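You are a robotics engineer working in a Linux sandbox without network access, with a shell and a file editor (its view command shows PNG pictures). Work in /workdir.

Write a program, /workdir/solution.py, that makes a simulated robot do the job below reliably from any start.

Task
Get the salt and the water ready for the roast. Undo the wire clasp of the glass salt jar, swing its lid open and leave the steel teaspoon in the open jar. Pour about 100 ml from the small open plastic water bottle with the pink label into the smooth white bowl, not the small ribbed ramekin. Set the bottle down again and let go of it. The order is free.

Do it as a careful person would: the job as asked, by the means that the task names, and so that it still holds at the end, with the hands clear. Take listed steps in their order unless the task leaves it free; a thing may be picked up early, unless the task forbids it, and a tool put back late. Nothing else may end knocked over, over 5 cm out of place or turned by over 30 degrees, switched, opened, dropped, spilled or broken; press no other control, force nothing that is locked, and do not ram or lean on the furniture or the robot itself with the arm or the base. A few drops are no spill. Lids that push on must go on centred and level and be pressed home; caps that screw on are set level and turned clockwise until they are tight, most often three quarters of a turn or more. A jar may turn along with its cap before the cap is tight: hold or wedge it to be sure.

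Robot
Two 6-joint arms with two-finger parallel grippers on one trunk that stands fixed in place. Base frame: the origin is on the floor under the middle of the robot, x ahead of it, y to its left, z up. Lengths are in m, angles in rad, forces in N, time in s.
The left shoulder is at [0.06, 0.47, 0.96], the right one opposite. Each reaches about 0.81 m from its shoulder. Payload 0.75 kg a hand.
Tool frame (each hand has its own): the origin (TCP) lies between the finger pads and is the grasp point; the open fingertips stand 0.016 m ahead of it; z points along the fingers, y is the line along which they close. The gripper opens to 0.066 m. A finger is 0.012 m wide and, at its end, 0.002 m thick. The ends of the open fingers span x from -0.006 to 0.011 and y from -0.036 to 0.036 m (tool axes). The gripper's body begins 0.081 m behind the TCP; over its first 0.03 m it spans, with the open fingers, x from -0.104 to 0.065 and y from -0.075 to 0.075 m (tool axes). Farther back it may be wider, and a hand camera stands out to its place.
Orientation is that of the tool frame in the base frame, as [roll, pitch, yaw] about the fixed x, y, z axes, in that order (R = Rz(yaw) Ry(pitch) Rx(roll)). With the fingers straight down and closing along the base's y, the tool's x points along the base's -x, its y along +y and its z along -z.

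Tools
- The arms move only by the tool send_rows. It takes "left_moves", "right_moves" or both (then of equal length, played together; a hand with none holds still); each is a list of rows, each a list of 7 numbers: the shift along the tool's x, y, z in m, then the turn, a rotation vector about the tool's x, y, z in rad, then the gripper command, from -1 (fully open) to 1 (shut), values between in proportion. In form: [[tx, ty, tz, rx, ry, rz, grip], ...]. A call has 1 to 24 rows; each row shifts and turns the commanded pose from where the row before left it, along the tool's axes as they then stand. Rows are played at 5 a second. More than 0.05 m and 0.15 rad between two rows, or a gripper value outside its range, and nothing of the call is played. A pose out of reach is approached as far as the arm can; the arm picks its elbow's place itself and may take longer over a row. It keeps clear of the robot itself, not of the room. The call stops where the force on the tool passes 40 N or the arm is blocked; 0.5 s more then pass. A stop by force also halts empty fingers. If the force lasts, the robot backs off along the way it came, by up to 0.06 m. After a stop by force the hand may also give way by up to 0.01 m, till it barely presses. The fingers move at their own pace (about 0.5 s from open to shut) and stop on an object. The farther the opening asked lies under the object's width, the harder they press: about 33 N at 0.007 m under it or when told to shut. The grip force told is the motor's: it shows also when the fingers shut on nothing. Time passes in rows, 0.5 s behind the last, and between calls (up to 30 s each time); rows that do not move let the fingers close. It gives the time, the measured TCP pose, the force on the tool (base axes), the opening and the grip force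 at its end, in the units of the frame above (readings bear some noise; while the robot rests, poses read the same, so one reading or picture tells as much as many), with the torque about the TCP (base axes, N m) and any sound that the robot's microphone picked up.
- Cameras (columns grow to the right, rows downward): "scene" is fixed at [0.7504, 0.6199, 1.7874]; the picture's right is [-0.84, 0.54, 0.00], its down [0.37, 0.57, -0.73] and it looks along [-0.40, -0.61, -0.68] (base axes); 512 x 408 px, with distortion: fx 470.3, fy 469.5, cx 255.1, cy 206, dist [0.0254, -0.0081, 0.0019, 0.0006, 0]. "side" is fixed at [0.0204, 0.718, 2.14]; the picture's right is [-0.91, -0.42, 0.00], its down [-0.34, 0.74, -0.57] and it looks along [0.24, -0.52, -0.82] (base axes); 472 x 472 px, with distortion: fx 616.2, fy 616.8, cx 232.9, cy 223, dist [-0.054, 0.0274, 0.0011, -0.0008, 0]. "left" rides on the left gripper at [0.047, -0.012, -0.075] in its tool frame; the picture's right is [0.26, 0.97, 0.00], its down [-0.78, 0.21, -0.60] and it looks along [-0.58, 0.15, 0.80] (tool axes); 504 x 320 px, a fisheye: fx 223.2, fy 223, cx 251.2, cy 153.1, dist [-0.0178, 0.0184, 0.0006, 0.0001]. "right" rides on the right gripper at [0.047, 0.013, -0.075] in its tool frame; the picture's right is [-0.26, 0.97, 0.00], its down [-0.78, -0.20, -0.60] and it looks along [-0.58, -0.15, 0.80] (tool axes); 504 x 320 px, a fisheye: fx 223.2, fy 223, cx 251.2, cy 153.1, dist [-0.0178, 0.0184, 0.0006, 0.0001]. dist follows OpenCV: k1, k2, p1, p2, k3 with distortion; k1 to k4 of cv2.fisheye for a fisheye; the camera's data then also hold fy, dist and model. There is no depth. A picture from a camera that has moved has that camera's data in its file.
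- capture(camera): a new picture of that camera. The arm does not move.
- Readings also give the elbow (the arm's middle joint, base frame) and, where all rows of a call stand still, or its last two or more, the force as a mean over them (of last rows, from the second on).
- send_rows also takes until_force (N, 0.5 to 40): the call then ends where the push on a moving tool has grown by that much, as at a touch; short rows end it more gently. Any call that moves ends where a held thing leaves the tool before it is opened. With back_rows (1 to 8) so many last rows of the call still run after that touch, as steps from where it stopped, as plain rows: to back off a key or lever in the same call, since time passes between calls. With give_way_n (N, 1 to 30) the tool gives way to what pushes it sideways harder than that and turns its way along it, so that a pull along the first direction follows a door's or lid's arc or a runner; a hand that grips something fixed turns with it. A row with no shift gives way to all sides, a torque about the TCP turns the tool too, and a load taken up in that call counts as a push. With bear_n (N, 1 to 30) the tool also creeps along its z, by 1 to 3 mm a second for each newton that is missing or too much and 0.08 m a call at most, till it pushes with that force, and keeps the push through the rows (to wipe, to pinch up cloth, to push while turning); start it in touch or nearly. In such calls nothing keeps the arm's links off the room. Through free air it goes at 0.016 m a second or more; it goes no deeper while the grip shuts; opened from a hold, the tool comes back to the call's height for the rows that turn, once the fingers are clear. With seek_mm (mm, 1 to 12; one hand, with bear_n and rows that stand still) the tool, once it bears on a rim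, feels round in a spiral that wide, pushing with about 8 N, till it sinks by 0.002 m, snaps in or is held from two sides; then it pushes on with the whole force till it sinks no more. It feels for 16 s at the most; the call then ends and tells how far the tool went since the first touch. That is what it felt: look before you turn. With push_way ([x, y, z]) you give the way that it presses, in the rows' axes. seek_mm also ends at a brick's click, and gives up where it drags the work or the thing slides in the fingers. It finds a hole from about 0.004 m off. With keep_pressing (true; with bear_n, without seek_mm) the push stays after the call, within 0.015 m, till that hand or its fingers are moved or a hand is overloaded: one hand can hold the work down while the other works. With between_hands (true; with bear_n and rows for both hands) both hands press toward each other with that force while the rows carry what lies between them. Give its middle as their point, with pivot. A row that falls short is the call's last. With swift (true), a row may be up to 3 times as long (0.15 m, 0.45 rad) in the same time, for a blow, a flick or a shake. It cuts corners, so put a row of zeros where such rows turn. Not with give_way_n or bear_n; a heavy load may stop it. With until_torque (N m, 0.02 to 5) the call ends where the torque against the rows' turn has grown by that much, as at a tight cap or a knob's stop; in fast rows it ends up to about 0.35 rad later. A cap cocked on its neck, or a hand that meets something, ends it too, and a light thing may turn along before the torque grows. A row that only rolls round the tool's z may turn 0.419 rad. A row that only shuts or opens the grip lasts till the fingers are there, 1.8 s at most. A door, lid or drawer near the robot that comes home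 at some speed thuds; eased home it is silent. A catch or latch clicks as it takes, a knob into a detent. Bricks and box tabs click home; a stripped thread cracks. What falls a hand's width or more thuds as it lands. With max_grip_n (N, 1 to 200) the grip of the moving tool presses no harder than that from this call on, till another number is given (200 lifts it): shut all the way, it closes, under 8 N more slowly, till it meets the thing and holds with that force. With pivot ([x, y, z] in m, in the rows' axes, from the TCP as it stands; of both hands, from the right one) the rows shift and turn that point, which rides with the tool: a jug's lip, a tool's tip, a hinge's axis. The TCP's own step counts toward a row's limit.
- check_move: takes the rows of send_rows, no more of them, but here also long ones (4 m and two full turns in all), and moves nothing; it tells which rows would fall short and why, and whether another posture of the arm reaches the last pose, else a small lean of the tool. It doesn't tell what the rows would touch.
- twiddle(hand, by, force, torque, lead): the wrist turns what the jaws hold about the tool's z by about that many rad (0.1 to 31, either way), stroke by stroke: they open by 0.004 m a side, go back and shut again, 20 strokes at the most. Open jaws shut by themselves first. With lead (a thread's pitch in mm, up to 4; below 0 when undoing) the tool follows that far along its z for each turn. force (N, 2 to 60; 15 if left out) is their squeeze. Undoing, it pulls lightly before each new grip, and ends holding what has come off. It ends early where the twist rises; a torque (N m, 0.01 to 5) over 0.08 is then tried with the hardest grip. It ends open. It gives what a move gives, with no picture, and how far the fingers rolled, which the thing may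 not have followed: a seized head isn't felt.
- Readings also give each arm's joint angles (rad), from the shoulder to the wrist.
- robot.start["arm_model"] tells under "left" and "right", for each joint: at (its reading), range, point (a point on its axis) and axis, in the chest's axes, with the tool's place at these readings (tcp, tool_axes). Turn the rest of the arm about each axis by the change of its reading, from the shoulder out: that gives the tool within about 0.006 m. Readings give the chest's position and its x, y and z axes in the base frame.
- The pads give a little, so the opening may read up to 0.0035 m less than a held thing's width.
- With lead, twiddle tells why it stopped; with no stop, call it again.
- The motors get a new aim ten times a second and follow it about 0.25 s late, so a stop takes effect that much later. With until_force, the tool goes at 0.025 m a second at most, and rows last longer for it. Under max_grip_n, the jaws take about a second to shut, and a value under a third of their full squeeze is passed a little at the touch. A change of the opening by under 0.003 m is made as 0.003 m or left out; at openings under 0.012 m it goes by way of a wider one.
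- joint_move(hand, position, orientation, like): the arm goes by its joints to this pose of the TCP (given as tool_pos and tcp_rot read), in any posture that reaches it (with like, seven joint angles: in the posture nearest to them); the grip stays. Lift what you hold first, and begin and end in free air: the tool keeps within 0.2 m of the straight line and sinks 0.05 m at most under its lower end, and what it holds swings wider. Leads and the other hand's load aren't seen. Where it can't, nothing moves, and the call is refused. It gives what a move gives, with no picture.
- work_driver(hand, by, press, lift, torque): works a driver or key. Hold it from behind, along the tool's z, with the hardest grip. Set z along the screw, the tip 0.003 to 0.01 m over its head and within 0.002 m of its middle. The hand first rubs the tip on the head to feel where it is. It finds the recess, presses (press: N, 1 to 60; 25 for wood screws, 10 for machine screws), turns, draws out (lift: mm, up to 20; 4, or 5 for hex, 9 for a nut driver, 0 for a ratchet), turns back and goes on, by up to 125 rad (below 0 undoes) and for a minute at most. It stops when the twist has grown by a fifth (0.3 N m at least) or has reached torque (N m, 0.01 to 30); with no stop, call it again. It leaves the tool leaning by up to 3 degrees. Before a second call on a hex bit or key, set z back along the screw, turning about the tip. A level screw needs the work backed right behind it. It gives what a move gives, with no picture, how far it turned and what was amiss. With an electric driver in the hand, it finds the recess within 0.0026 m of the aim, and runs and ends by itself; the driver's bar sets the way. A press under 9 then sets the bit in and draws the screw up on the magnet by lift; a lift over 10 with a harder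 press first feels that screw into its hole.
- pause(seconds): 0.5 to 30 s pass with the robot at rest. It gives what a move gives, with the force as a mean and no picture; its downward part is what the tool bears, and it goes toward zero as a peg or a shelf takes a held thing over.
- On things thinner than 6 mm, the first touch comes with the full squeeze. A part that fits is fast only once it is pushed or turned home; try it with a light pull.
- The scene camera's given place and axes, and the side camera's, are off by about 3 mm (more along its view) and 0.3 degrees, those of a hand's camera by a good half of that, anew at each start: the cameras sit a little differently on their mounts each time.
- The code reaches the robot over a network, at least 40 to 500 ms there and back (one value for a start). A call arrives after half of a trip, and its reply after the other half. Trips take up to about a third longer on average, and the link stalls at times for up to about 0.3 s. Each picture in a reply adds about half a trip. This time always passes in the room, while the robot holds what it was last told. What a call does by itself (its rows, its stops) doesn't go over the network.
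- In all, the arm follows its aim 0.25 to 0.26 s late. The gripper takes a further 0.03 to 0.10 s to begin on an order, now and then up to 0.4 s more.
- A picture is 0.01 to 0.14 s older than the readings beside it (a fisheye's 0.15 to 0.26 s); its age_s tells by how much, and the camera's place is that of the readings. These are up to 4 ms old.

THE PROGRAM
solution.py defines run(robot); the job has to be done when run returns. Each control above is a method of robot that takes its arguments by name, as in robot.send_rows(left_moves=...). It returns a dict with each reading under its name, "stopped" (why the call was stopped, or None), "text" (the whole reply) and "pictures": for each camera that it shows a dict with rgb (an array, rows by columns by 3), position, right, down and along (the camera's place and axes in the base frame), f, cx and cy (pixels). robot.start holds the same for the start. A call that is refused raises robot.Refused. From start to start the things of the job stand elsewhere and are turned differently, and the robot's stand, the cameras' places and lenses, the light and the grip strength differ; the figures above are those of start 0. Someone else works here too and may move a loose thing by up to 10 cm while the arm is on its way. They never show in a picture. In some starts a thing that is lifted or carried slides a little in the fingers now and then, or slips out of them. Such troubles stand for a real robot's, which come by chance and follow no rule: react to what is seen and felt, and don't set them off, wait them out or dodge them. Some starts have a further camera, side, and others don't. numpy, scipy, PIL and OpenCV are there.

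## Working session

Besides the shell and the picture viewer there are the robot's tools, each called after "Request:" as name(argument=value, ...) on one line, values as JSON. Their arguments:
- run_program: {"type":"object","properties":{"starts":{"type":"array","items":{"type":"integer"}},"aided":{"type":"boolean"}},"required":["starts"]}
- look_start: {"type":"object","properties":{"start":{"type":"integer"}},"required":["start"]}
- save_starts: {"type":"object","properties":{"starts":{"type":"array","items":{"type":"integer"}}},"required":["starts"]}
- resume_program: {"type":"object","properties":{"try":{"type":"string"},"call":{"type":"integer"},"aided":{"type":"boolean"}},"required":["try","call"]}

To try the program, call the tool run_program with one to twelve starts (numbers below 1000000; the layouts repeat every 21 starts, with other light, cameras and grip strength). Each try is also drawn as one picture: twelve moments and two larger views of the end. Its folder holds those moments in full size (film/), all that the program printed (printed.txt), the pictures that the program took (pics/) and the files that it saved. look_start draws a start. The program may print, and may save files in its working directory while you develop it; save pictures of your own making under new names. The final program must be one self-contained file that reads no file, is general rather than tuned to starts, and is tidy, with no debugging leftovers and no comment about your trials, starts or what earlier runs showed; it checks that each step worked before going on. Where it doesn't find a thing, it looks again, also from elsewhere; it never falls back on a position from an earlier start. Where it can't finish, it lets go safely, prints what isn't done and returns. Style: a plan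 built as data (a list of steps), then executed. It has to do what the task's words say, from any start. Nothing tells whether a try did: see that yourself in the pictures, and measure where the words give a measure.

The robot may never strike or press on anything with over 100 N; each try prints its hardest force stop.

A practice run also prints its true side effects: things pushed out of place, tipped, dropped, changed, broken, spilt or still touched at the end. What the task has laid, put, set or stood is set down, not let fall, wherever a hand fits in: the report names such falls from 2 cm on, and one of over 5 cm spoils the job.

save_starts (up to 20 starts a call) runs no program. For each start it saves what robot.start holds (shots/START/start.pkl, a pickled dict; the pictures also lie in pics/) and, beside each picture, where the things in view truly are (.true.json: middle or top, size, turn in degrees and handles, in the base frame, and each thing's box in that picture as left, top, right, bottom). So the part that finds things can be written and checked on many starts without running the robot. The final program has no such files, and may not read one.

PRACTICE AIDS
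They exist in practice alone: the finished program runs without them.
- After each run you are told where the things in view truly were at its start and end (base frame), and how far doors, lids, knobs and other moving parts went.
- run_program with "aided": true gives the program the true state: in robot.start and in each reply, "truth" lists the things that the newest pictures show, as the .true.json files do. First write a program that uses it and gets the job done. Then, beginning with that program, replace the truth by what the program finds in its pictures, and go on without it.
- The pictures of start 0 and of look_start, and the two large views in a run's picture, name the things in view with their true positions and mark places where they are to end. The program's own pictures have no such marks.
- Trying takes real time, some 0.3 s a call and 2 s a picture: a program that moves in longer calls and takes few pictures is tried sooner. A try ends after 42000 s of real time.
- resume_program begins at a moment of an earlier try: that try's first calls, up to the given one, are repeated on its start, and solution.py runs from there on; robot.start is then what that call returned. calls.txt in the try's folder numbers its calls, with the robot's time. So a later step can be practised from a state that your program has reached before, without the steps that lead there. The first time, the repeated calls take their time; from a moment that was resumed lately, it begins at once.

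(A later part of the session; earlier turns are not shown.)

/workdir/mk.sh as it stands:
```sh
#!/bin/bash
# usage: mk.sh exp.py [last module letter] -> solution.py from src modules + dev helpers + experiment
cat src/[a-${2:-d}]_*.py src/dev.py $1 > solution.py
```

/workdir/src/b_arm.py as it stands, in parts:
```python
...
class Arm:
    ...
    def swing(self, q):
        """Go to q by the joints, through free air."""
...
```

Request:
run_program(starts=[19], aided=true)

```text
start 19: the program ran to its end; ended at 152 s after 141 calls; force stops 0; side effects: none; picture: runs/015_start19/film.png
truly, at the start (base frame, m): wire clasp middle [0.663, -0.097, 1.029], turned to 0.0 degrees (shut 0.0, open 150.0); salt jar lid middle [0.606, -0.093, 1.03], turned to -0.0 degrees (shut 0.0, open 125.0); teaspoon middle [0.406, -0.009, 0.897], turned 94.0 degrees; salt jar middle [0.606, -0.093, 0.954], turned 86.0 degrees; water bottle middle [0.507, 0.272, 0.971], turned -89.0 degrees; white bowl middle [0.629, 0.056, 0.925], turned 175.0 degrees; white onion slice middle [0.333, -0.453, 0.959], turned -90.0 degrees; rosemary sprig middle [0.368, -0.473, 0.968], turned 165.0 degrees; potato chunk middle [0.313, -0.461, 0.953], turned 150.0 degrees; red pepper strip middle [0.34, -0.48, 0.944], turned -9.0 degrees; tomato wedge middle [0.344, -0.537, 0.95], turned -65.0 degrees; rosemary sprig middle [0.369, -0.368, 0.973], turned -146.0 degrees; green pepper strip middle [0.287, -0.386, 0.951], turned -23.0 degrees; potato chunk middle [0.327, -0.428, 0.939], turned -179.0 degrees; rosemary sprig middle [0.395, -0.498, 0.95], turned 126.0 degrees; tomato wedge middle [0.384, -0.532, 0.949], turned -5.0 degrees
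truly, at the end (base frame, m): wire clasp middle [0.663, -0.097, 1.029], turned to 0.0 degrees (shut 0.0, open 150.0); salt jar lid middle [0.606, -0.093, 1.03], turned to -0.0 degrees (shut 0.0, open 125.0); teaspoon middle [0.406, -0.009, 0.897], turned 94.0 degrees; salt jar middle [0.606, -0.093, 0.954], turned 86.0 degrees; water bottle middle [0.507, 0.272, 0.971], turned -89.0 degrees; white bowl middle [0.629, 0.056, 0.925], turned 175.0 degrees; potato chunk middle [0.271, -0.349, 0.97], turned -120.0 degrees; white onion slice middle [0.333, -0.453, 0.959], turned -90.0 degrees; potato chunk middle [0.313, -0.461, 0.953], turned 150.0 degrees; green pepper strip middle [0.287, -0.386, 0.951], turned -23.0 degrees; rosemary sprig middle [0.368, -0.473, 0.968], turned 165.0 degrees; red pepper strip middle [0.34, -0.48, 0.944], turned -9.0 degrees; tomato wedge middle [0.344, -0.537, 0.95], turned -65.0 degrees; potato chunk middle [0.327, -0.428, 0.939], turned -179.0 degrees; pan handle middle [0.29, -0.477, 0.922], turned to -0.0 degrees (shut 0.0, open 95.0); potato chunk middle [0.291, -0.401, 0.93], turned 170.0 degrees
truly, parts that move: wire clasp turns from 0 (shut) to 150 (open) degrees: 0 at the start, 0 to 0 on the way, 0 at the end; salt jar lid turns from 0 (shut) to 125 (open) degrees: -0 at the start, -0 to -0 on the way, -0 at the end; pan handle turns from 0 (shut) to 95 (open) degrees: -0 at the start, -0 to -0 on the way, -0 at the end
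  0.] trim [ -1. -13.  -5.   1.  -3.  -1.]
miss mrad [-1. 13.  3.  1. -4.  2.] trim [  0. -26.  -8.  -0.   1.  -3.]
miss mrad [-3. -9. -4.  0.  2. -4.] trim [  3. -17.  -5.  -0.  -1.   1.]
miss mrad [ 15. -15.   3. -13.  -4.  11.] trim [-12.  -1.  -8.  13.   4. -10.]
left calib [ 0.    0.02 -0.04 -1.46 -2.98  0.95] [-0.1  0.  -0.6 -0.1  0.8  0.7] px 0.9195939432781458 s 1.4455301761627197
miss mrad [-16.   9.  -5.  15.   8. -16.] trim [ -1. -10.  -4.  -1.  -5.   4.]
miss mrad [-1.  3. -0. -5. -7.  9.] trim [ -1. -13.  -3.   4.   2.  -5.]
miss mrad [-3.  0.  3.  5. -4. -7.] trim [  3. -13.  -6.  -1.   6.   2.]
miss mrad [ 2.  9.  0. -0. 12.  1.] trim [  1. -22.  -6.  -1.  -6.   1.]
miss mrad [-0. -8.  0. -0. -2. -3.] trim [  1. -15.  -6.  -1.  -4.   4.]
miss mrad [ 0.  9.  3.  1. -6.  6.] trim [  1. -24.  -9.  -2.   3.  -2.]
miss mrad [  1. -11.  -3.  -1.   3.   0.] trim [ -0. -13.  -6.  -1.   0.  -3.]
miss mrad [ -3. -10.   0.   0.   1.  -6.] trim [ 3. -3. -6. -1. -1.  3.]
right calib [-0.    0.13  0.03 -1.39  0.05 -0.36] [ 0.2  0.4  1.2 -2.   0.4  0.2] px 0.7056550961479736 s 1.358715295791626
water bottle 40 -45 miss [-0.004  0.011 -0.001  0.008 -0.005 -0.007] [-0.11  0.34  1.18 -0.35  1.81  0.67] t 30.6
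water bottle 40 45 miss [ 0.002  0.008  0.007 -0.009  0.002  0.002] [-0.72  0.34  1.18  0.35  1.81 -0.67] t 3.2
white bowl 55 -30 miss [ 0.003  0.     0.008 -0.001 -0.008  0.007] [-0.64  0.43  1.09  0.51  0.84  1.66] t 8.9
white bowl 55 30 miss [ 0.001  0.002 -0.004 -0.007 -0.007 -0.004] [-0.93  0.44  1.3   1.4   0.81  1.56] t 3.2
salt jar 88 0 miss [-0.004  0.015 -0.001 -0.004 -0.006 -0.002] [0.49 0.59 0.79 0.53 0.96 2.33] t 29.5
salt jar 65 -100 miss [-0.001  0.004  0.002  0.012 -0.003  0.003] [ 0.84  0.62  0.86  2.21 -0.96  0.85] t 6.2
salt jar 65 100 miss [ 0.    -0.02  -0.006  0.001 -0.01   0.001] [0.37 0.62 0.86 0.93 0.96 2.29] t 8.3
salt jar 65 0 miss [-0.     0.001 -0.003 -0.004  0.01   0.004] [0.41 0.64 0.77 0.83 1.16 1.64] t 2.7
salt jar 40 -50 miss [-0.001  0.    -0.01  -0.006  0.009 -0.004] [ 0.97  0.72  1.04  1.48 -1.25  1.78] t 11.8
salt jar 40 50 miss [-0.    -0.019  0.     0.002 -0.002 -0.002] [0.23 0.72 1.04 1.66 1.25 1.36] t 12.2
teaspoon 80 0 miss [-0.001 -0.016  0.018  0.001 -0.012 -0.008] [0.71 0.73 0.81 0.74 1.61 1.31] t 7.5
teaspoon 55 -60 miss [-0.001 -0.002 -0.013  0.006  0.01   0.002] [1.01 0.79 0.61 0.1  1.78 1.15] t 2.9
teaspoon 55 60 miss [ 0.001  0.005  0.008 -0.002 -0.009  0.004] [ 0.84  0.79  0.61 -0.1   1.78 -1.15] t 4.8
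```

```bash
cd /workdir
./mk.sh e12.py
```

```text
(no output)
```

Request:
run_program(starts=[105,106,107,108,109,110,111,112,113,114,115,116], aided=true)

```text
start 105: the program crashed; ended at 69 s after 61 calls; force stops 0; side effects: none; picture: runs/016_start105/film.png
truly, at the start (base frame, m): wire clasp middle [0.324, -0.158, 1.029], turned to 0.0 degrees (shut 0.0, open 150.0); salt jar lid middle [0.381, -0.154, 1.03], turned to -0.0 degrees (shut 0.0, open 125.0); teaspoon middle [0.372, 0.078, 0.897], turned 45.0 degrees; salt jar middle [0.381, -0.154, 0.954], turned -86.0 degrees; water bottle middle [0.371, 0.182, 0.971], turned 89.0 degrees; white bowl middle [0.687, -0.089, 0.925], turned -69.0 degrees; potato chunk middle [0.33, -0.418, 0.963], turned -29.0 degrees; rosemary sprig middle [0.371, -0.397, 0.959], turned 14.0 degrees; potato chunk middle [0.271, -0.449, 0.97], turned -120.0 degrees; rosemary sprig middle [0.372, -0.428, 0.966], turned -92.0 degrees; potato chunk middle [0.366, -0.397, 0.931], turned -54.0 degrees; green pepper strip middle [0.414, -0.368, 0.939], turned 179.0 degrees; potato chunk middle [0.291, -0.434, 0.936], turned 79.0 degrees; potato chunk middle [0.404, -0.387, 0.939], turned 109.0 degrees; water bottle cap middle [0.45, 0.27, 0.898], turned 180.0 degrees; potato chunk middle [0.326, -0.418, 0.93], turned 132.0 degrees
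truly, at the end (base frame, m): wire clasp middle [0.324, -0.158, 1.029], turned to 0.0 degrees (shut 0.0, open 150.0); salt jar lid middle [0.381, -0.154, 1.03], turned to -0.0 degrees (shut 0.0, open 125.0); teaspoon middle [0.372, 0.078, 0.897], turned 45.0 degrees; salt jar middle [0.381, -0.154, 0.954], turned -86.0 degrees; water bottle middle [0.371, 0.182, 0.971], turned 89.0 degrees; white bowl middle [0.687, -0.089, 0.925], turned -69.0 degrees; potato chunk middle [0.271, -0.449, 0.97], turned -120.0 degrees; green pepper strip middle [0.287, -0.486, 0.951], turned -23.0 degrees; potato chunk middle [0.33, -0.418, 0.963], turned -29.0 degrees; red onion slice middle [0.327, -0.459, 0.952], turned 2.0 degrees; rosemary sprig middle [0.369, -0.468, 0.973], turned -146.0 degrees; potato chunk middle [0.291, -0.434, 0.936], turned 79.0 degrees; white onion slice middle [0.333, -0.553, 0.959], turned -90.0 degrees; tomato wedge middle [0.298, -0.472, 0.928], turned 149.0 degrees; potato chunk middle [0.313, -0.561, 0.953], turned 150.0 degrees; green pepper strip middle [0.344, -0.481, 0.95], turned 172.0 degrees
truly, parts that move: wire clasp turns from 0 (shut) to 150 (open) degrees: 0 at the start, 0 to 0 on the way, 0 at the end; salt jar lid turns from 0 (shut) to 125 (open) degrees: -0 at the start, -0 to -0 on the way, -0 at the end
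left calib [-0.   -0.26 -0.11 -0.06  2.3  -1.87] [ 0.1  0.1  0.1  0.2 -0.1 -0.2] px 0.9481827800334839 s 1.597092628479004
right calib [ 0.    0.2   0.21  2.65 -2.67 -0.29] [ 0.1  0.2  1.8 -1.4  0.4  0.3] px 0.9612709687507188 s 1.6360688209533691
Traceback (most recent call last):
  File "solution.py", line 550, in run
    t=a.reply['time']; go(room,a,q); v=snap(a,s,n); e=np.abs(a.joints()-q).max()
                       ~~^^^^^^^^^^
  File "solution.py", line 526, in go
    for w in room.route(arm.side,arm.joints(),q): arm.swing(w)
             ~~~~~~~~~~^^^^^^^^^^^^^^^^^^^^^^^^^
  File "solution.py", line 464, in route
    raise Trouble(f"the {side} arm has no free way to where it is needed")
<run_path>.Trouble: the left arm has no free way to where it is needed

start 106: the program ran to its end; ended at 151 s after 146 calls; force stops 0; side effects: none; picture: runs/016_start106/film.png
truly, at the start (base frame, m): wire clasp middle [0.454, -0.201, 1.029], turned to 0.0 degrees (shut 0.0, open 150.0); salt jar lid middle [0.478, -0.149, 1.03], turned to -0.0 degrees (shut 0.0, open 125.0); teaspoon middle [0.461, 0.04, 0.897], turned 120.0 degrees; salt jar middle [0.478, -0.149, 0.954], turned -25.0 degrees; water bottle middle [0.63, 0.018, 0.971], turned 37.0 degrees; white bowl middle [0.714, -0.177, 0.925], turned 101.0 degrees; potato chunk middle [0.321, -0.499, 0.97], turned -120.0 degrees; potato chunk middle [0.381, -0.468, 0.963], turned -29.0 degrees; green pepper strip middle [0.337, -0.536, 0.951], turned -23.0 degrees; red onion slice middle [0.377, -0.509, 0.952], turned 2.0 degrees; potato chunk middle [0.341, -0.484, 0.936], turned 79.0 degrees; rosemary sprig middle [0.419, -0.518, 0.973], turned -146.0 degrees; rosemary sprig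 middle [0.422, -0.478, 0.966], turned -92.0 degrees; green pepper strip middle [0.394, -0.531, 0.95], turned 172.0 degrees; rosemary sprig middle [0.421, -0.447, 0.959], turned 14.0 degrees; tomato wedge middle [0.348, -0.522, 0.928], turned 149.0 degrees
truly, at the end (base frame, m): wire clasp middle [0.454, -0.201, 1.029], turned to 0.0 degrees (shut 0.0, open 150.0); salt jar lid middle [0.478, -0.149, 1.03], turned to -0.0 degrees (shut 0.0, open 125.0); teaspoon middle [0.461, 0.04, 0.897], turned 120.0 degrees; salt jar middle [0.478, -0.149, 0.954], turned -25.0 degrees; water bottle middle [0.63, 0.018, 0.971], turned 37.0 degrees; white bowl middle [0.714, -0.177, 0.925], turned 101.0 degrees; potato chunk middle [0.321, -0.499, 0.97], turned -120.0 degrees; green pepper strip middle [0.337, -0.536, 0.951], turned -23.0 degrees; potato chunk middle [0.381, -0.468, 0.963], turned -29.0 degrees; potato chunk middle [0.341, -0.484, 0.936], turned 79.0 degrees; red onion slice middle [0.377, -0.509, 0.952], turned 2.0 degrees; tomato wedge middle [0.348, -0.522, 0.928], turned 149.0 degrees; rosemary sprig middle [0.419, -0.518, 0.973], turned -146.0 degrees; rosemary sprig middle [0.422, -0.478, 0.966], turned -92.0 degrees; potato chunk middle [0.341, -0.551, 0.93], turned 170.0 degrees; tomato wedge middle [0.318, -0.501, 0.912], turned -117.0 degrees
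truly, parts that move: wire clasp turns from 0 (shut) to 150 (open) degrees: 0 at the start, 0 to 0 on the way, 0 at the end; salt jar lid turns from 0 (shut) to 125 (open) degrees: -0 at the start, -0 to -0 on the way, -0 at the end; cutlery drawer slides from 0 (shut) to 400 (open) mm: 0 at the start, 0 to 0 on the way, 0 at the end
left calib [-0.   -0.03  0.14  0.94 -0.42  2.47] [ 0.1  0.1 -2.1  0.6  0.3  0.3] px 0.5487168546149912 s 1.0992627143859863
right calib [-0.   -0.01 -0.38 -4.17  0.63 -0.66] [-0.4  0.5 -0.2 -1.1 -1.5 -1.1] px 0.6996958030515961 s 1.5152199268341064

start 107: the program ran to its end; ended at 191 s after 149 calls; force stops 0; side effects: none; picture: runs/016_start107/film.png
truly, at the start (base frame, m): wire clasp middle [0.458, -0.066, 1.029], turned to 0.0 degrees (shut 0.0, open 150.0); salt jar lid middle [0.457, -0.123, 1.03], turned to -0.0 degrees (shut 0.0, open 125.0); teaspoon middle [0.374, -0.083, 0.897], turned 93.0 degrees; salt jar middle [0.457, -0.123, 0.954], turned 178.0 degrees; water bottle middle [0.463, 0.162, 0.971], turned 120.0 degrees; white bowl middle [0.681, -0.125, 0.925], turned 160.0 degrees; potato chunk middle [0.331, -0.418, 0.963], turned -29.0 degrees; rosemary sprig middle [0.371, -0.397, 0.959], turned 14.0 degrees; potato chunk middle [0.271, -0.449, 0.97], turned -120.0 degrees; rosemary sprig middle [0.372, -0.428, 0.966], turned -92.0 degrees; green pepper strip middle [0.415, -0.368, 0.939], turned 179.0 degrees; potato chunk middle [0.366, -0.397, 0.931], turned -54.0 degrees; potato chunk middle [0.404, -0.387, 0.939], turned 109.0 degrees; water bottle cap middle [0.45, 0.27, 0.898], turned -180.0 degrees; potato chunk middle [0.291, -0.434, 0.936], turned 79.0 degrees;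 rosemary sprig middle [0.497, -0.353, 0.966], turned 134.0 degrees
truly, at the end (base frame, m): wire clasp middle [0.458, -0.066, 1.029], turned to 0.0 degrees (shut 0.0, open 150.0); salt jar lid middle [0.457, -0.123, 1.03], turned to -0.0 degrees (shut 0.0, open 125.0); teaspoon middle [0.374, -0.083, 0.897], turned 93.0 degrees; salt jar middle [0.457, -0.123, 0.954], turned 178.0 degrees; water bottle middle [0.463, 0.162, 0.971], turned 120.0 degrees; white bowl middle [0.681, -0.125, 0.925], turned 160.0 degrees; potato chunk middle [0.271, -0.449, 0.97], turned -120.0 degrees; green pepper strip middle [0.287, -0.486, 0.951], turned -23.0 degrees; potato chunk middle [0.331, -0.418, 0.963], turned -29.0 degrees; red onion slice middle [0.327, -0.459, 0.952], turned 2.0 degrees; rosemary sprig middle [0.369, -0.468, 0.973], turned -146.0 degrees; potato chunk middle [0.291, -0.434, 0.936], turned 79.0 degrees; white onion slice middle [0.333, -0.553, 0.959], turned -90.0 degrees; green pepper strip middle [0.344, -0.481, 0.95], turned 172.0 degrees; tomato wedge middle [0.298, -0.472, 0.928], turned 149.0 degrees; potato chunk middle [0.313, -0.561, 0.953], turned 150.0 degrees
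truly, parts that move: wire clasp turns from 0 (shut) to 150 (open) degrees: 0 at the start, 0 to 0 on the way, 0 at the end; salt jar lid turns from 0 (shut) to 125 (open) degrees: -0 at the start, -0 to -0 on the way, -0 at the end
left calib [-0.   -0.08 -0.02  1.99 -0.91 -2.76] [-0.2  0.  -0.7  0.3  0.2 -0. ] px 0.7954431741385148 s 1.2896838188171387
right calib [ 0.   -0.03 -0.19 -0.   -0.11  0.02] [-0.2  0.4 -1.6 -0.2 -0.1 -0.1] px 0.764173548000886 s 1.3943815231323242

start 108: the program ran to its end; ended at 147 s after 135 calls; force stops 0; side effects: none; picture: runs/016_start108/film.png
truly, at the start (base frame, m): wire clasp middle [0.438, 0.032, 1.029], turned to 0.0 degrees (shut 0.0, open 150.0); salt jar lid middle [0.404, -0.014, 1.03], turned to -0.0 degrees (shut 0.0, open 125.0); teaspoon middle [0.371, 0.224, 0.897], turned 106.0 degrees; salt jar middle [0.404, -0.014, 0.954], turned 144.0 degrees; water bottle middle [0.546, 0.317, 0.971], turned -25.0 degrees; white bowl middle [0.615, 0.074, 0.925], turned -171.0 degrees; rosemary sprig middle [0.318, -0.423, 0.968], turned 165.0 degrees; tomato wedge middle [0.294, -0.487, 0.95], turned -65.0 degrees; tomato wedge middle [0.334, -0.482, 0.949], turned -5.0 degrees; white onion slice middle [0.283, -0.403, 0.959], turned -90.0 degrees; rosemary sprig middle [0.345, -0.448, 0.95], turned 126.0 degrees; red pepper strip middle [0.29, -0.43, 0.944], turned -9.0 degrees; potato chunk middle [0.263, -0.411, 0.953], turned 150.0 degrees; rosemary sprig middle [0.384, -0.479, 0.953], turned -64.0 degrees; potato chunk middle [0.289, -0.461, 0.929], turned -5.0 degrees; potato chunk middle [0.341, -0.52, 0.937], turned -99.0 degrees
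truly, at the end (base frame, m): wire clasp middle [0.438, 0.032, 1.029], turned to 0.0 degrees (shut 0.0, open 150.0); salt jar lid middle [0.404, -0.014, 1.03], turned to -0.0 degrees (shut 0.0, open 125.0); teaspoon middle [0.371, 0.224, 0.897], turned 106.0 degrees; salt jar middle [0.404, -0.014, 0.954], turned 144.0 degrees; water bottle middle [0.546, 0.317, 0.971], turned -25.0 degrees; white bowl middle [0.615, 0.074, 0.925], turned -171.0 degrees; white onion slice middle [0.283, -0.403, 0.959], turned -90.0 degrees; rosemary sprig middle [0.318, -0.423, 0.968], turned 165.0 degrees; tomato wedge middle [0.294, -0.487, 0.95], turned -65.0 degrees; potato chunk middle [0.263, -0.411, 0.953], turned 150.0 degrees; red pepper strip middle [0.29, -0.43, 0.944], turned -9.0 degrees; tomato wedge middle [0.334, -0.482, 0.949], turned -5.0 degrees; potato chunk middle [0.289, -0.461, 0.929], turned -5.0 degrees; rosemary sprig middle [0.345, -0.448, 0.95], turned 126.0 degrees; green pepper strip middle [0.237, -0.336, 0.951], turned -23.0 degrees; potato chunk middle [0.277, -0.378, 0.939], turned -179.0 degrees
truly, parts that move: wire clasp turns from 0 (shut) to 150 (open) degrees: 0 at the start, 0 to 0 on the way, 0 at the end; salt jar lid turns from 0 (shut) to 125 (open) degrees: -0 at the start, -0 to -0 on the way, -0 at the end
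left calib [-0.   -0.   -0.08  4.77 -1.19 -4.74] [ 0.1  0.3  1.1 -0.8 -0.1 -0.5] px 1.0165468411961958 s 1.5164363384246826
right calib [-0.    0.16  0.22 -1.68 -1.52 -0.8 ] [ 0.8  0.2 -2.1 -0.2  1.4  0.8] px 0.6678524240045219 s 1.3400883674621582

start 109: the program ran to its end; ended at 144 s after 144 calls; force stops 0; side effects: none; picture: runs/016_start109/film.png
truly, at the start (base frame, m): wire clasp middle [0.403, -0.02, 1.029], turned to 0.0 degrees (shut 0.0, open 150.0); salt jar lid middle [0.46, -0.02, 1.03], turned to -0.0 degrees (shut 0.0, open 125.0); teaspoon middle [0.409, 0.116, 0.897], turned 105.0 degrees; salt jar middle [0.46, -0.02, 0.954], turned -90.0 degrees; water bottle middle [0.46, 0.322, 0.971], turned -19.0 degrees; white bowl middle [0.63, 0.013, 0.925], turned -157.0 degrees; rosemary sprig middle [0.318, -0.423, 0.968], turned 165.0 degrees; tomato wedge middle [0.294, -0.487, 0.95], turned -65.0 degrees; tomato wedge middle [0.334, -0.482, 0.949], turned -5.0 degrees; white onion slice middle [0.283, -0.403, 0.959], turned -90.0 degrees; rosemary sprig middle [0.345, -0.448, 0.95], turned 126.0 degrees; red pepper strip middle [0.29, -0.43, 0.944], turned -9.0 degrees; potato chunk middle [0.263, -0.411, 0.953], turned 150.0 degrees; rosemary sprig middle [0.384, -0.479, 0.953], turned -64.0 degrees; potato chunk middle [0.289, -0.461, 0.929], turned -5.0 degrees; potato chunk middle [0.341, -0.52, 0.937], turned -99.0 degrees
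truly, at the end (base frame, m): wire clasp middle [0.403, -0.02, 1.029], turned to 0.0 degrees (shut 0.0, open 150.0); salt jar lid middle [0.46, -0.02, 1.03], turned to -0.0 degrees (shut 0.0, open 125.0); teaspoon middle [0.409, 0.116, 0.897], turned 105.0 degrees; salt jar middle [0.46, -0.02, 0.954], turned -90.0 degrees; water bottle middle [0.46, 0.322, 0.971], turned -19.0 degrees; white bowl middle [0.63, 0.013, 0.925], turned -157.0 degrees; rosemary sprig middle [0.318, -0.423, 0.968], turned 165.0 degrees; white onion slice middle [0.283, -0.403, 0.959], turned -90.0 degrees; tomato wedge middle [0.294, -0.487, 0.95], turned -65.0 degrees; potato chunk middle [0.263, -0.411, 0.953], turned 150.0 degrees; red pepper strip middle [0.29, -0.43, 0.944], turned -9.0 degrees; tomato wedge middle [0.334, -0.482, 0.949], turned -5.0 degrees; potato chunk middle [0.289, -0.461, 0.929], turned -5.0 degrees; rosemary sprig middle [0.345, -0.448, 0.95], turned 126.0 degrees; green pepper strip middle [0.237, -0.336, 0.951], turned -23.0 degrees; potato chunk middle [0.277, -0.378, 0.939], turned -179.0 degrees
truly, parts that move: wire clasp turns from 0 (shut) to 150 (open) degrees: 0 at the start, 0 to 0 on the way, 0 at the end; salt jar lid turns from 0 (shut) to 125 (open) degrees: -0 at the start, -0 to -0 on the way, -0 at the end; pan handle turns from 0 (shut) to 95 (open) degrees: -0 at the start, -0 to -0 on the way, -0 at the end
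left calib [ 0.    0.01 -0.05 -3.51  1.83 -0.45] [-0.3 -0.1  0.6  0.2 -0.5 -0.4] px 0.842151092936665 s 1.4374146461486816
right calib [-0.   -0.17  0.03 -1.26 -0.35  0.03] [-0.1  0.5  0.  -0.3  0.5  0.4] px 0.644996892333338 s 1.415205717086792

start 110: the program ran to its end; ended at 185 s after 150 calls; force stops 0; side effects: none; picture: runs/016_start110/film.png
truly, at the start (base frame, m): wire clasp middle [0.345, 0.03, 1.029], turned to 0.0 degrees (shut 0.0, open 150.0); salt jar lid middle [0.313, -0.017, 1.03], turned to -0.0 degrees (shut 0.0, open 125.0); teaspoon middle [0.458, 0.082, 0.897], turned -47.0 degrees; salt jar middle [0.313, -0.017, 0.954], turned 145.0 degrees; water bottle middle [0.365, 0.206, 0.971], turned -50.0 degrees; white bowl middle [0.675, 0.066, 0.925], turned 33.0 degrees; rosemary sprig middle [0.318, -0.423, 0.968], turned 165.0 degrees; tomato wedge middle [0.294, -0.487, 0.95], turned -65.0 degrees; tomato wedge middle [0.334, -0.482, 0.949], turned -5.0 degrees; white onion slice middle [0.283, -0.403, 0.959], turned -90.0 degrees; rosemary sprig middle [0.345, -0.448, 0.95], turned 126.0 degrees; red pepper strip middle [0.29, -0.43, 0.944], turned -9.0 degrees; potato chunk middle [0.263, -0.411, 0.953], turned 150.0 degrees; rosemary sprig middle [0.384, -0.479, 0.953], turned -64.0 degrees; potato chunk middle [0.289, -0.461, 0.929], turned -5.0 degrees; potato chunk middle [0.341, -0.52, 0.937], turned -99.0 degrees
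truly, at the end (base frame, m): wire clasp middle [0.345, 0.03, 1.029], turned to 0.0 degrees (shut 0.0, open 150.0); salt jar lid middle [0.313, -0.017, 1.03], turned to -0.0 degrees (shut 0.0, open 125.0); teaspoon middle [0.458, 0.082, 0.897], turned -47.0 degrees; salt jar middle [0.313, -0.017, 0.954], turned 145.0 degrees; water bottle middle [0.365, 0.206, 0.971], turned -50.0 degrees; white bowl middle [0.675, 0.066, 0.925], turned 33.0 degrees; rosemary sprig middle [0.318, -0.423, 0.968], turned 165.0 degrees; tomato wedge middle [0.294, -0.487, 0.95], turned -65.0 degrees; white onion slice middle [0.283, -0.403, 0.959], turned -90.0 degrees; potato chunk middle [0.263, -0.411, 0.953], turned 150.0 degrees; red pepper strip middle [0.29, -0.43, 0.944], turned -9.0 degrees; tomato wedge middle [0.334, -0.482, 0.949], turned -5.0 degrees; potato chunk middle [0.289, -0.461, 0.929], turned -5.0 degrees; rosemary sprig middle [0.345, -0.448, 0.95], turned 126.0 degrees; pan handle middle [0.24, -0.427, 0.922], turned to -0.0 degrees (shut 0.0, open 95.0); potato chunk middle [0.277, -0.378, 0.939], turned -179.0 degrees
truly, parts that move: wire clasp turns from 0 (shut) to 150 (open) degrees: 0 at the start, 0 to 0 on the way, 0 at the end; salt jar lid turns from 0 (shut) to 125 (open) degrees: -0 at the start, -0 to -0 on the way, -0 at the end; pan handle turns from 0 (shut) to 95 (open) degrees: -0 at the start, -0 to -0 on the way, -0 at the end
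left calib [ 0.   -0.08 -0.37  5.39 -2.91  1.  ] [-0.   0.1  1.9 -1.3  0.2  0.3] px 0.7435936375341391 s 1.6388425827026367
right calib [-0.    0.25  0.35  1.95 -0.25 -0.1 ] [ 0.9 -0.3 -2.   0.1  1.3  0.7] px 0.7938451511136253 s 1.4844725131988525

start 111: the program ran to its end; ended at 183 s after 138 calls; force stops 0; side effects: none; picture: runs/016_start111/film.png
truly, at the start (base frame, m): wire clasp middle [0.338, -0.046, 1.029], turned to 0.0 degrees (shut 0.0, open 150.0); salt jar lid middle [0.395, -0.042, 1.03], turned to -0.0 degrees (shut 0.0, open 125.0); teaspoon middle [0.364, 0.091, 0.897], turned 49.0 degrees; salt jar middle [0.395, -0.042, 0.954], turned -86.0 degrees; water bottle middle [0.563, 0.282, 0.971], turned 64.0 degrees; white bowl middle [0.639, 0.023, 0.925], turned 26.0 degrees; white onion slice middle [0.333, -0.453, 0.959], turned -90.0 degrees; rosemary sprig middle [0.368, -0.473, 0.968], turned 165.0 degrees; potato chunk middle [0.313, -0.461, 0.953], turned 150.0 degrees; red pepper strip middle [0.34, -0.48, 0.944], turned -9.0 degrees; tomato wedge middle [0.344, -0.537, 0.95], turned -65.0 degrees; rosemary sprig middle [0.369, -0.368, 0.973], turned -146.0 degrees; green pepper strip middle [0.287, -0.386, 0.951], turned -23.0 degrees; potato chunk middle [0.327, -0.428, 0.939], turned -179.0 degrees; rosemary sprig middle [0.395, -0.498, 0.95], turned 126.0 degrees; tomato wedge middle [0.384, -0.532, 0.949], turned -5.0 degrees
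truly, at the end (base frame, m): wire clasp middle [0.338, -0.046, 1.029], turned to 0.0 degrees (shut 0.0, open 150.0); salt jar lid middle [0.395, -0.042, 1.03], turned to -0.0 degrees (shut 0.0, open 125.0); teaspoon middle [0.364, 0.091, 0.897], turned 49.0 degrees; salt jar middle [0.395, -0.042, 0.954], turned -86.0 degrees; water bottle middle [0.563, 0.282, 0.971], turned 64.0 degrees; white bowl middle [0.639, 0.023, 0.925], turned 26.0 degrees; white onion slice middle [0.333, -0.453, 0.959], turned -90.0 degrees; potato chunk middle [0.271, -0.349, 0.97], turned -120.0 degrees; potato chunk middle [0.313, -0.461, 0.953], turned 150.0 degrees; green pepper strip middle [0.287, -0.386, 0.951], turned -23.0 degrees; rosemary sprig middle [0.368, -0.473, 0.968], turned 165.0 degrees; red pepper strip middle [0.34, -0.48, 0.944], turned -9.0 degrees; tomato wedge middle [0.344, -0.537, 0.95], turned -65.0 degrees; potato chunk middle [0.327, -0.428, 0.939], turned -179.0 degrees; rosemary sprig middle [0.369, -0.368, 0.973], turned -146.0 degrees; pan handle middle [0.29, -0.477, 0.922], turned to -0.0 degrees (shut 0.0, open 95.0)
truly, parts that move: wire clasp turns from 0 (shut) to 150 (open) degrees: 0 at the start, 0 to 0 on the way, 0 at the end; salt jar lid turns from 0 (shut) to 125 (open) degrees: -0 at the start, -0 to -0 on the way, -0 at the end; pan handle turns from 0 (shut) to 95 (open) degrees: -0 at the start, -0 to -0 on the way, -0 at the end
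left calib [ 0.    0.24 -0.03  2.06  0.54 -0.31] [ 0.1  0.1 -1.5 -0.2 -0.1 -0.1] px 0.7513639419014617 s 1.1708829402923584
right calib [-0.   -0.03 -0.14 -1.44  1.57 -1.  ] [ 0.1  0.7  2.1 -1.6 -0.2 -0.2] px 0.667816849623611 s 1.327888011932373

start 112: the program ran to its end; ended at 154 s after 147 calls; force stops 0; side effects: none; picture: runs/016_start112/film.png
truly, at the start (base frame, m): wire clasp middle [0.46, -0.087, 1.029], turned to 0.0 degrees (shut 0.0, open 150.0); salt jar lid middle [0.411, -0.059, 1.03], turned to -0.0 degrees (shut 0.0, open 125.0); teaspoon middle [0.446, 0.123, 0.897], turned -56.0 degrees; salt jar middle [0.411, -0.059, 0.954], turned 60.0 degrees; water bottle middle [0.557, 0.284, 0.971], turned 64.0 degrees; white bowl middle [0.591, 0.03, 0.925], turned 87.0 degrees; white onion slice middle [0.333, -0.453, 0.959], turned -90.0 degrees; rosemary sprig middle [0.368, -0.473, 0.968], turned 165.0 degrees; potato chunk middle [0.313, -0.461, 0.953], turned 150.0 degrees; red pepper strip middle [0.34, -0.48, 0.944], turned -9.0 degrees; tomato wedge middle [0.344, -0.537, 0.95], turned -65.0 degrees; rosemary sprig middle [0.369, -0.368, 0.973], turned -146.0 degrees; green pepper strip middle [0.287, -0.386, 0.951], turned -23.0 degrees; potato chunk middle [0.327, -0.428, 0.939], turned -179.0 degrees; potato chunk middle [0.271, -0.349, 0.97], turned -120.0 degrees; rosemary sprig middle [0.395, -0.498, 0.95], turned 126.0 degrees
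truly, at the end (base frame, m): wire clasp middle [0.46, -0.087, 1.029], turned to 0.0 degrees (shut 0.0, open 150.0); salt jar lid middle [0.411, -0.059, 1.03], turned to -0.0 degrees (shut 0.0, open 125.0); teaspoon middle [0.446, 0.123, 0.897], turned -56.0 degrees; salt jar middle [0.411, -0.059, 0.954], turned 60.0 degrees; water bottle middle [0.557, 0.284, 0.971], turned 64.0 degrees; white bowl middle [0.591, 0.03, 0.925], turned 87.0 degrees; white onion slice middle [0.333, -0.453, 0.959], turned -90.0 degrees; potato chunk middle [0.313, -0.461, 0.953], turned 150.0 degrees; potato chunk middle [0.271, -0.349, 0.97], turned -120.0 degrees; green pepper strip middle [0.287, -0.386, 0.951], turned -23.0 degrees; rosemary sprig middle [0.368, -0.473, 0.968], turned 165.0 degrees; red pepper strip middle [0.34, -0.48, 0.944], turned -9.0 degrees; tomato wedge middle [0.344, -0.537, 0.95], turned -65.0 degrees; potato chunk middle [0.327, -0.428, 0.939], turned -179.0 degrees; pan handle middle [0.29, -0.477, 0.922], turned to -0.0 degrees (shut 0.0, open 95.0); potato chunk middle [0.291, -0.401, 0.93], turned 170.0 degrees
truly, parts that move: wire clasp turns from 0 (shut) to 150 (open) degrees: 0 at the start, 0 to 0 on the way, 0 at the end; salt jar lid turns from 0 (shut) to 125 (open) degrees: -0 at the start, -0 to -0 on the way, -0 at the end; pan handle turns from 0 (shut) to 95 (open) degrees: -0 at the start, -0 to -0 on the way, -0 at the end; cutlery drawer slides from 0 (shut) to 400 (open) mm: 0 at the start, 0 to 0 on the way, 0 at the end
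left calib [ 0.    0.08 -0.01  1.91 -0.66 -4.67] [-0.1  0.1 -0.2 -0.6  0.5  0.1] px 0.7408598414669143 s 1.2945795059204102
right calib [ 0.    0.11  0.02  0.53 -0.34 -1.55] [-0.3  0.2 -1.4 -0.2 -0.1 -0.1] px 0.79721671888597 s 1.4056036472320557

start 113: the program ran to its end; ended at 141 s after 144 calls; force stops 0; side effects: none; picture: runs/016_start113/film.png
truly, at the start (base frame, m): wire clasp middle [0.321, -0.042, 1.029], turned to 0.0 degrees (shut 0.0, open 150.0); salt jar lid middle [0.352, 0.006, 1.03], turned to -0.0 degrees (shut 0.0, open 125.0); teaspoon middle [0.34, 0.193, 0.897], turned 29.0 degrees; salt jar middle [0.352, 0.006, 0.954], turned -33.0 degrees; water bottle middle [0.493, 0.261, 0.971], turned 7.0 degrees; white bowl middle [0.687, 0.089, 0.925], turned -86.0 degrees; rosemary sprig middle [0.318, -0.423, 0.968], turned 165.0 degrees; tomato wedge middle [0.294, -0.487, 0.95], turned -65.0 degrees; tomato wedge middle [0.334, -0.482, 0.949], turned -5.0 degrees; white onion slice middle [0.283, -0.403, 0.959], turned -90.0 degrees; rosemary sprig middle [0.345, -0.448, 0.95], turned 126.0 degrees; red pepper strip middle [0.29, -0.43, 0.944], turned -9.0 degrees; potato chunk middle [0.263, -0.411, 0.953], turned 150.0 degrees; rosemary sprig middle [0.384, -0.479, 0.953], turned -64.0 degrees; potato chunk middle [0.289, -0.461, 0.929], turned -5.0 degrees; potato chunk middle [0.341, -0.52, 0.937], turned -99.0 degrees
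truly, at the end (base frame, m): wire clasp middle [0.321, -0.042, 1.029], turned to 0.0 degrees (shut 0.0, open 150.0); salt jar lid middle [0.352, 0.006, 1.03], turned to -0.0 degrees (shut 0.0, open 125.0); teaspoon middle [0.34, 0.193, 0.897], turned 29.0 degrees; salt jar middle [0.352, 0.006, 0.954], turned -33.0 degrees; water bottle middle [0.493, 0.261, 0.971], turned 7.0 degrees; white bowl middle [0.687, 0.089, 0.925], turned -86.0 degrees; tomato wedge middle [0.294, -0.487, 0.95], turned -65.0 degrees; rosemary sprig middle [0.318, -0.423, 0.968], turned 165.0 degrees; white onion slice middle [0.283, -0.403, 0.959], turned -90.0 degrees; potato chunk middle [0.263, -0.411, 0.953], turned 150.0 degrees; red pepper strip middle [0.29, -0.43, 0.944], turned -9.0 degrees; tomato wedge middle [0.334, -0.482, 0.949], turned -5.0 degrees; potato chunk middle [0.289, -0.461, 0.929], turned -5.0 degrees; rosemary sprig middle [0.345, -0.448, 0.95], turned 126.0 degrees; pan handle middle [0.24, -0.427, 0.922], turned to -0.0 degrees (shut 0.0, open 95.0); potato chunk middle [0.277, -0.378, 0.939], turned -179.0 degrees
truly, parts that move: wire clasp turns from 0 (shut) to 150 (open) degrees: 0 at the start, 0 to 0 on the way, 0 at the end; salt jar lid turns from 0 (shut) to 125 (open) degrees: -0 at the start, -0 to -0 on the way, -0 at the end; pan handle turns from 0 (shut) to 95 (open) degrees: -0 at the start, -0 to -0 on the way, -0 at the end
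left calib [ 0.    0.12 -0.06 -4.54  0.12 -2.36] [ 0.3  0.3  0.7 -0.8 -0.4 -0.5] px 0.7295368909739751 s 1.5136559009552002
right calib [-0.   -0.16 -0.05  1.43 -0.92  2.2 ] [ 0.2  0.3 -0.6 -0.3  0.7  0.6] px 0.6271443199629942 s 1.2593889236450195

start 114: the program ran to its end; ended at 177 s after 144 calls; force stops 0; side effects: none; picture: runs/016_start114/film.png
truly, at the start (base frame, m): wire clasp middle [0.377, 0.011, 1.029], turned to 0.0 degrees (shut 0.0, open 150.0); salt jar lid middle [0.434, 0.018, 1.03], turned to -0.0 degrees (shut 0.0, open 125.0); teaspoon middle [0.388, 0.231, 0.897], turned -11.0 degrees; salt jar middle [0.434, 0.018, 0.954], turned -83.0 degrees; water bottle middle [0.48, 0.319, 0.971], turned 26.0 degrees; white bowl middle [0.615, 0.091, 0.925], turned -174.0 degrees; rosemary sprig middle [0.318, -0.423, 0.968], turned 165.0 degrees; tomato wedge middle [0.294, -0.487, 0.95], turned -65.0 degrees; tomato wedge middle [0.334, -0.482, 0.949], turned -5.0 degrees; white onion slice middle [0.283, -0.403, 0.959], turned -90.0 degrees; rosemary sprig middle [0.345, -0.448, 0.95], turned 126.0 degrees; red pepper strip middle [0.29, -0.43, 0.944], turned -9.0 degrees; potato chunk middle [0.263, -0.411, 0.953], turned 150.0 degrees; rosemary sprig middle [0.384, -0.479, 0.953], turned -64.0 degrees; potato chunk middle [0.289, -0.461, 0.929], turned -5.0 degrees; potato chunk middle [0.341, -0.52, 0.937], turned -99.0 degrees
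truly, at the end (base frame, m): wire clasp middle [0.377, 0.011, 1.029], turned to 0.0 degrees (shut 0.0, open 150.0); salt jar lid middle [0.434, 0.018, 1.03], turned to -0.0 degrees (shut 0.0, open 125.0); teaspoon middle [0.388, 0.231, 0.897], turned -11.0 degrees; salt jar middle [0.434, 0.018, 0.954], turned -83.0 degrees; water bottle middle [0.48, 0.319, 0.971], turned 26.0 degrees; white bowl middle [0.615, 0.091, 0.925], turned -174.0 degrees; rosemary sprig middle [0.318, -0.423, 0.968], turned 165.0 degrees; white onion slice middle [0.283, -0.403, 0.959], turned -90.0 degrees; tomato wedge middle [0.294, -0.487, 0.95], turned -65.0 degrees; potato chunk middle [0.263, -0.411, 0.953], turned 150.0 degrees; red pepper strip middle [0.29, -0.43, 0.944], turned -9.0 degrees; tomato wedge middle [0.334, -0.482, 0.949], turned -5.0 degrees; rosemary sprig middle [0.345, -0.448, 0.95], turned 126.0 degrees; potato chunk middle [0.289, -0.461, 0.929], turned -5.0 degrees; potato chunk middle [0.277, -0.378, 0.939], turned -179.0 degrees; tomato wedge middle [0.313, -0.412, 0.932], turned -103.0 degrees
truly, parts that move: wire clasp turns from 0 (shut) to 150 (open) degrees: 0 at the start, 0 to 0 on the way, 0 at the end; salt jar lid turns from 0 (shut) to 125 (open) degrees: -0 at the start, -0 to -0 on the way, -0 at the end
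left calib [-0.    0.13  0.02 -3.66 -1.24 -2.11] [-0.   0.  -0.4 -0.9  0.3  0.1] px 0.7497416174342186 s 1.6581580638885498
right calib [-0.    0.04  0.25 -1.96  2.07 -1.68] [ 0.5  0.1 -2.  -0.1  1.2  0.7] px 0.6460517924785609 s 1.3806920051574707

start 115: the program ran to its end; ended at 127 s after 141 calls; force stops 0; side effects: none; picture: runs/016_start115/film.png
truly, at the start (base frame, m): wire clasp middle [0.451, 0.059, 1.029], turned to 0.0 degrees (shut 0.0, open 150.0); salt jar lid middle [0.466, 0.004, 1.03], turned to -0.0 degrees (shut 0.0, open 125.0); teaspoon middle [0.342, 0.155, 0.897], turned -6.0 degrees; salt jar middle [0.466, 0.004, 0.954], turned -165.0 degrees; water bottle middle [0.424, 0.239, 0.971], turned 91.0 degrees; white bowl middle [0.64, 0.074, 0.925], turned -99.0 degrees; rosemary sprig middle [0.318, -0.423, 0.968], turned 165.0 degrees; tomato wedge middle [0.294, -0.487, 0.95], turned -65.0 degrees; tomato wedge middle [0.334, -0.482, 0.949], turned -5.0 degrees; white onion slice middle [0.283, -0.403, 0.959], turned -90.0 degrees; rosemary sprig middle [0.345, -0.448, 0.95], turned 126.0 degrees; red pepper strip middle [0.29, -0.43, 0.944], turned -9.0 degrees; potato chunk middle [0.263, -0.411, 0.953], turned 150.0 degrees; rosemary sprig middle [0.384, -0.479, 0.953], turned -64.0 degrees; potato chunk middle [0.289, -0.461, 0.929], turned -5.0 degrees; potato chunk middle [0.341, -0.52, 0.937], turned -99.0 degrees
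truly, at the end (base frame, m): wire clasp middle [0.451, 0.059, 1.029], turned to 0.0 degrees (shut 0.0, open 150.0); salt jar lid middle [0.466, 0.004, 1.03], turned to -0.0 degrees (shut 0.0, open 125.0); teaspoon middle [0.342, 0.155, 0.897], turned -6.0 degrees; salt jar middle [0.466, 0.004, 0.954], turned -165.0 degrees; water bottle middle [0.424, 0.239, 0.971], turned 91.0 degrees; white bowl middle [0.64, 0.074, 0.925], turned -99.0 degrees; rosemary sprig middle [0.318, -0.423, 0.968], turned 165.0 degrees; white onion slice middle [0.283, -0.403, 0.959], turned -90.0 degrees; tomato wedge middle [0.294, -0.487, 0.95], turned -65.0 degrees; potato chunk middle [0.263, -0.411, 0.953], turned 150.0 degrees; red pepper strip middle [0.29, -0.43, 0.944], turned -9.0 degrees; tomato wedge middle [0.334, -0.482, 0.949], turned -5.0 degrees; potato chunk middle [0.289, -0.461, 0.929], turned -5.0 degrees; rosemary sprig middle [0.345, -0.448, 0.95], turned 126.0 degrees; potato chunk middle [0.277, -0.378, 0.939], turned -179.0 degrees; pan handle middle [0.24, -0.427, 0.922], turned to -0.0 degrees (shut 0.0, open 95.0)
truly, parts that move: wire clasp turns from 0 (shut) to 150 (open) degrees: 0 at the start, 0 to 0 on the way, 0 at the end; salt jar lid turns from 0 (shut) to 125 (open) degrees: -0 at the start, -0 to -0 on the way, -0 at the end; pan handle turns from 0 (shut) to 95 (open) degrees: -0 at the start, -0 to -0 on the way, -0 at the end
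left calib [-0.    0.22 -0.11  2.34 -0.45 -3.32] [ 0.   0.5  2.2 -1.6  0.4  0.1] px 0.7373114024940969 s 1.478226900100708
right calib [-0.   -0.18 -0.   -0.58 -0.26  0.02] [ 0.1 -0.  -1.9  0.8  0.   0. ] px 0.6018286215943209 s 1.2963368892669678

start 116: the program crashed; ended at 124 s after 112 calls; force stops 0; side effects: none; picture: runs/016_start116/film.png
truly, at the start (base frame, m): wire clasp middle [0.347, -0.137, 1.029], turned to 0.0 degrees (shut 0.0, open 150.0); salt jar lid middle [0.404, -0.134, 1.03], turned to -0.0 degrees (shut 0.0, open 125.0); teaspoon middle [0.361, -0.021, 0.897], turned -160.0 degrees; salt jar middle [0.404, -0.134, 0.954], turned -87.0 degrees; water bottle middle [0.587, 0.086, 0.971], turned -95.0 degrees; white bowl middle [0.666, -0.074, 0.925], turned -67.0 degrees; potato chunk middle [0.33, -0.418, 0.963], turned -29.0 degrees; rosemary sprig middle [0.371, -0.397, 0.959], turned 14.0 degrees; potato chunk middle [0.271, -0.449, 0.97], turned -120.0 degrees; rosemary sprig middle [0.372, -0.428, 0.966], turned -92.0 degrees; potato chunk middle [0.366, -0.397, 0.931], turned -54.0 degrees; green pepper strip middle [0.414, -0.368, 0.939], turned 179.0 degrees; potato chunk middle [0.291, -0.434, 0.936], turned 79.0 degrees; potato chunk middle [0.404, -0.387, 0.939], turned 109.0 degrees; potato chunk middle [0.326, -0.418, 0.93], turned 132.0 degrees; red onion slice middle [0.327, -0.459, 0.952], turned 2.0 degrees
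truly, at the end (base frame, m): wire clasp middle [0.347, -0.137, 1.029], turned to 0.0 degrees (shut 0.0, open 150.0); salt jar lid middle [0.404, -0.134, 1.03], turned to -0.0 degrees (shut 0.0, open 125.0); teaspoon middle [0.361, -0.021, 0.897], turned -160.0 degrees; salt jar middle [0.404, -0.134, 0.954], turned -87.0 degrees; water bottle middle [0.587, 0.086, 0.971], turned -95.0 degrees; white bowl middle [0.666, -0.074, 0.925], turned -67.0 degrees; rosemary sprig middle [0.497, -0.353, 0.966], turned 134.0 degrees; red onion slice middle [0.535, -0.316, 0.938], turned -153.0 degrees; red onion slice middle [0.479, -0.339, 0.921], turned 9.0 degrees; potato chunk middle [0.536, -0.342, 0.955], turned 23.0 degrees; green pepper strip middle [0.414, -0.368, 0.939], turned 179.0 degrees; potato chunk middle [0.504, -0.334, 0.923], turned 114.0 degrees; potato chunk middle [0.462, -0.362, 0.931], turned -125.0 degrees; orange pepper strip middle [0.461, -0.378, 0.948], turned 161.0 degrees; red onion slice middle [0.545, -0.328, 0.936], turned 134.0 degrees; rosemary sprig middle [0.371, -0.397, 0.959], turned 14.0 degrees
truly, parts that move: wire clasp turns from 0 (shut) to 150 (open) degrees: 0 at the start, 0 to 0 on the way, 0 at the end; salt jar lid turns from 0 (shut) to 125 (open) degrees: -0 at the start, -0 to -0 on the way, -0 at the end
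left calib [-0.   -0.19 -0.19  1.87 -0.72  1.08] [ 0.2  0.3 -0.5 -0.2  0.4  0.4] px 0.7045168493537305 s 1.4006059169769287
right calib [-0.    0.06  0.07  3.01  0.1   3.47] [ 0.1  0.1  1.2 -0.6 -0.3  0. ] px 0.6184878991394076 s 1.4159562587738037
Traceback (most recent call last):
  File "solution.py", line 550, in run
    t=a.reply['time']; go(room,a,q); v=snap(a,s,n); e=np.abs(a.joints()-q).max()
                       ~~^^^^^^^^^^
  File "solution.py", line 526, in go
    for w in room.route(arm.side,arm.joints(),q): arm.swing(w)
             ~~~~~~~~~~^^^^^^^^^^^^^^^^^^^^^^^^^
  File "solution.py", line 464, in route
    raise Trouble(f"the {side} arm has no free way to where it is needed")
<run_path>.Trouble: the right arm has no free way to where it is needed
```

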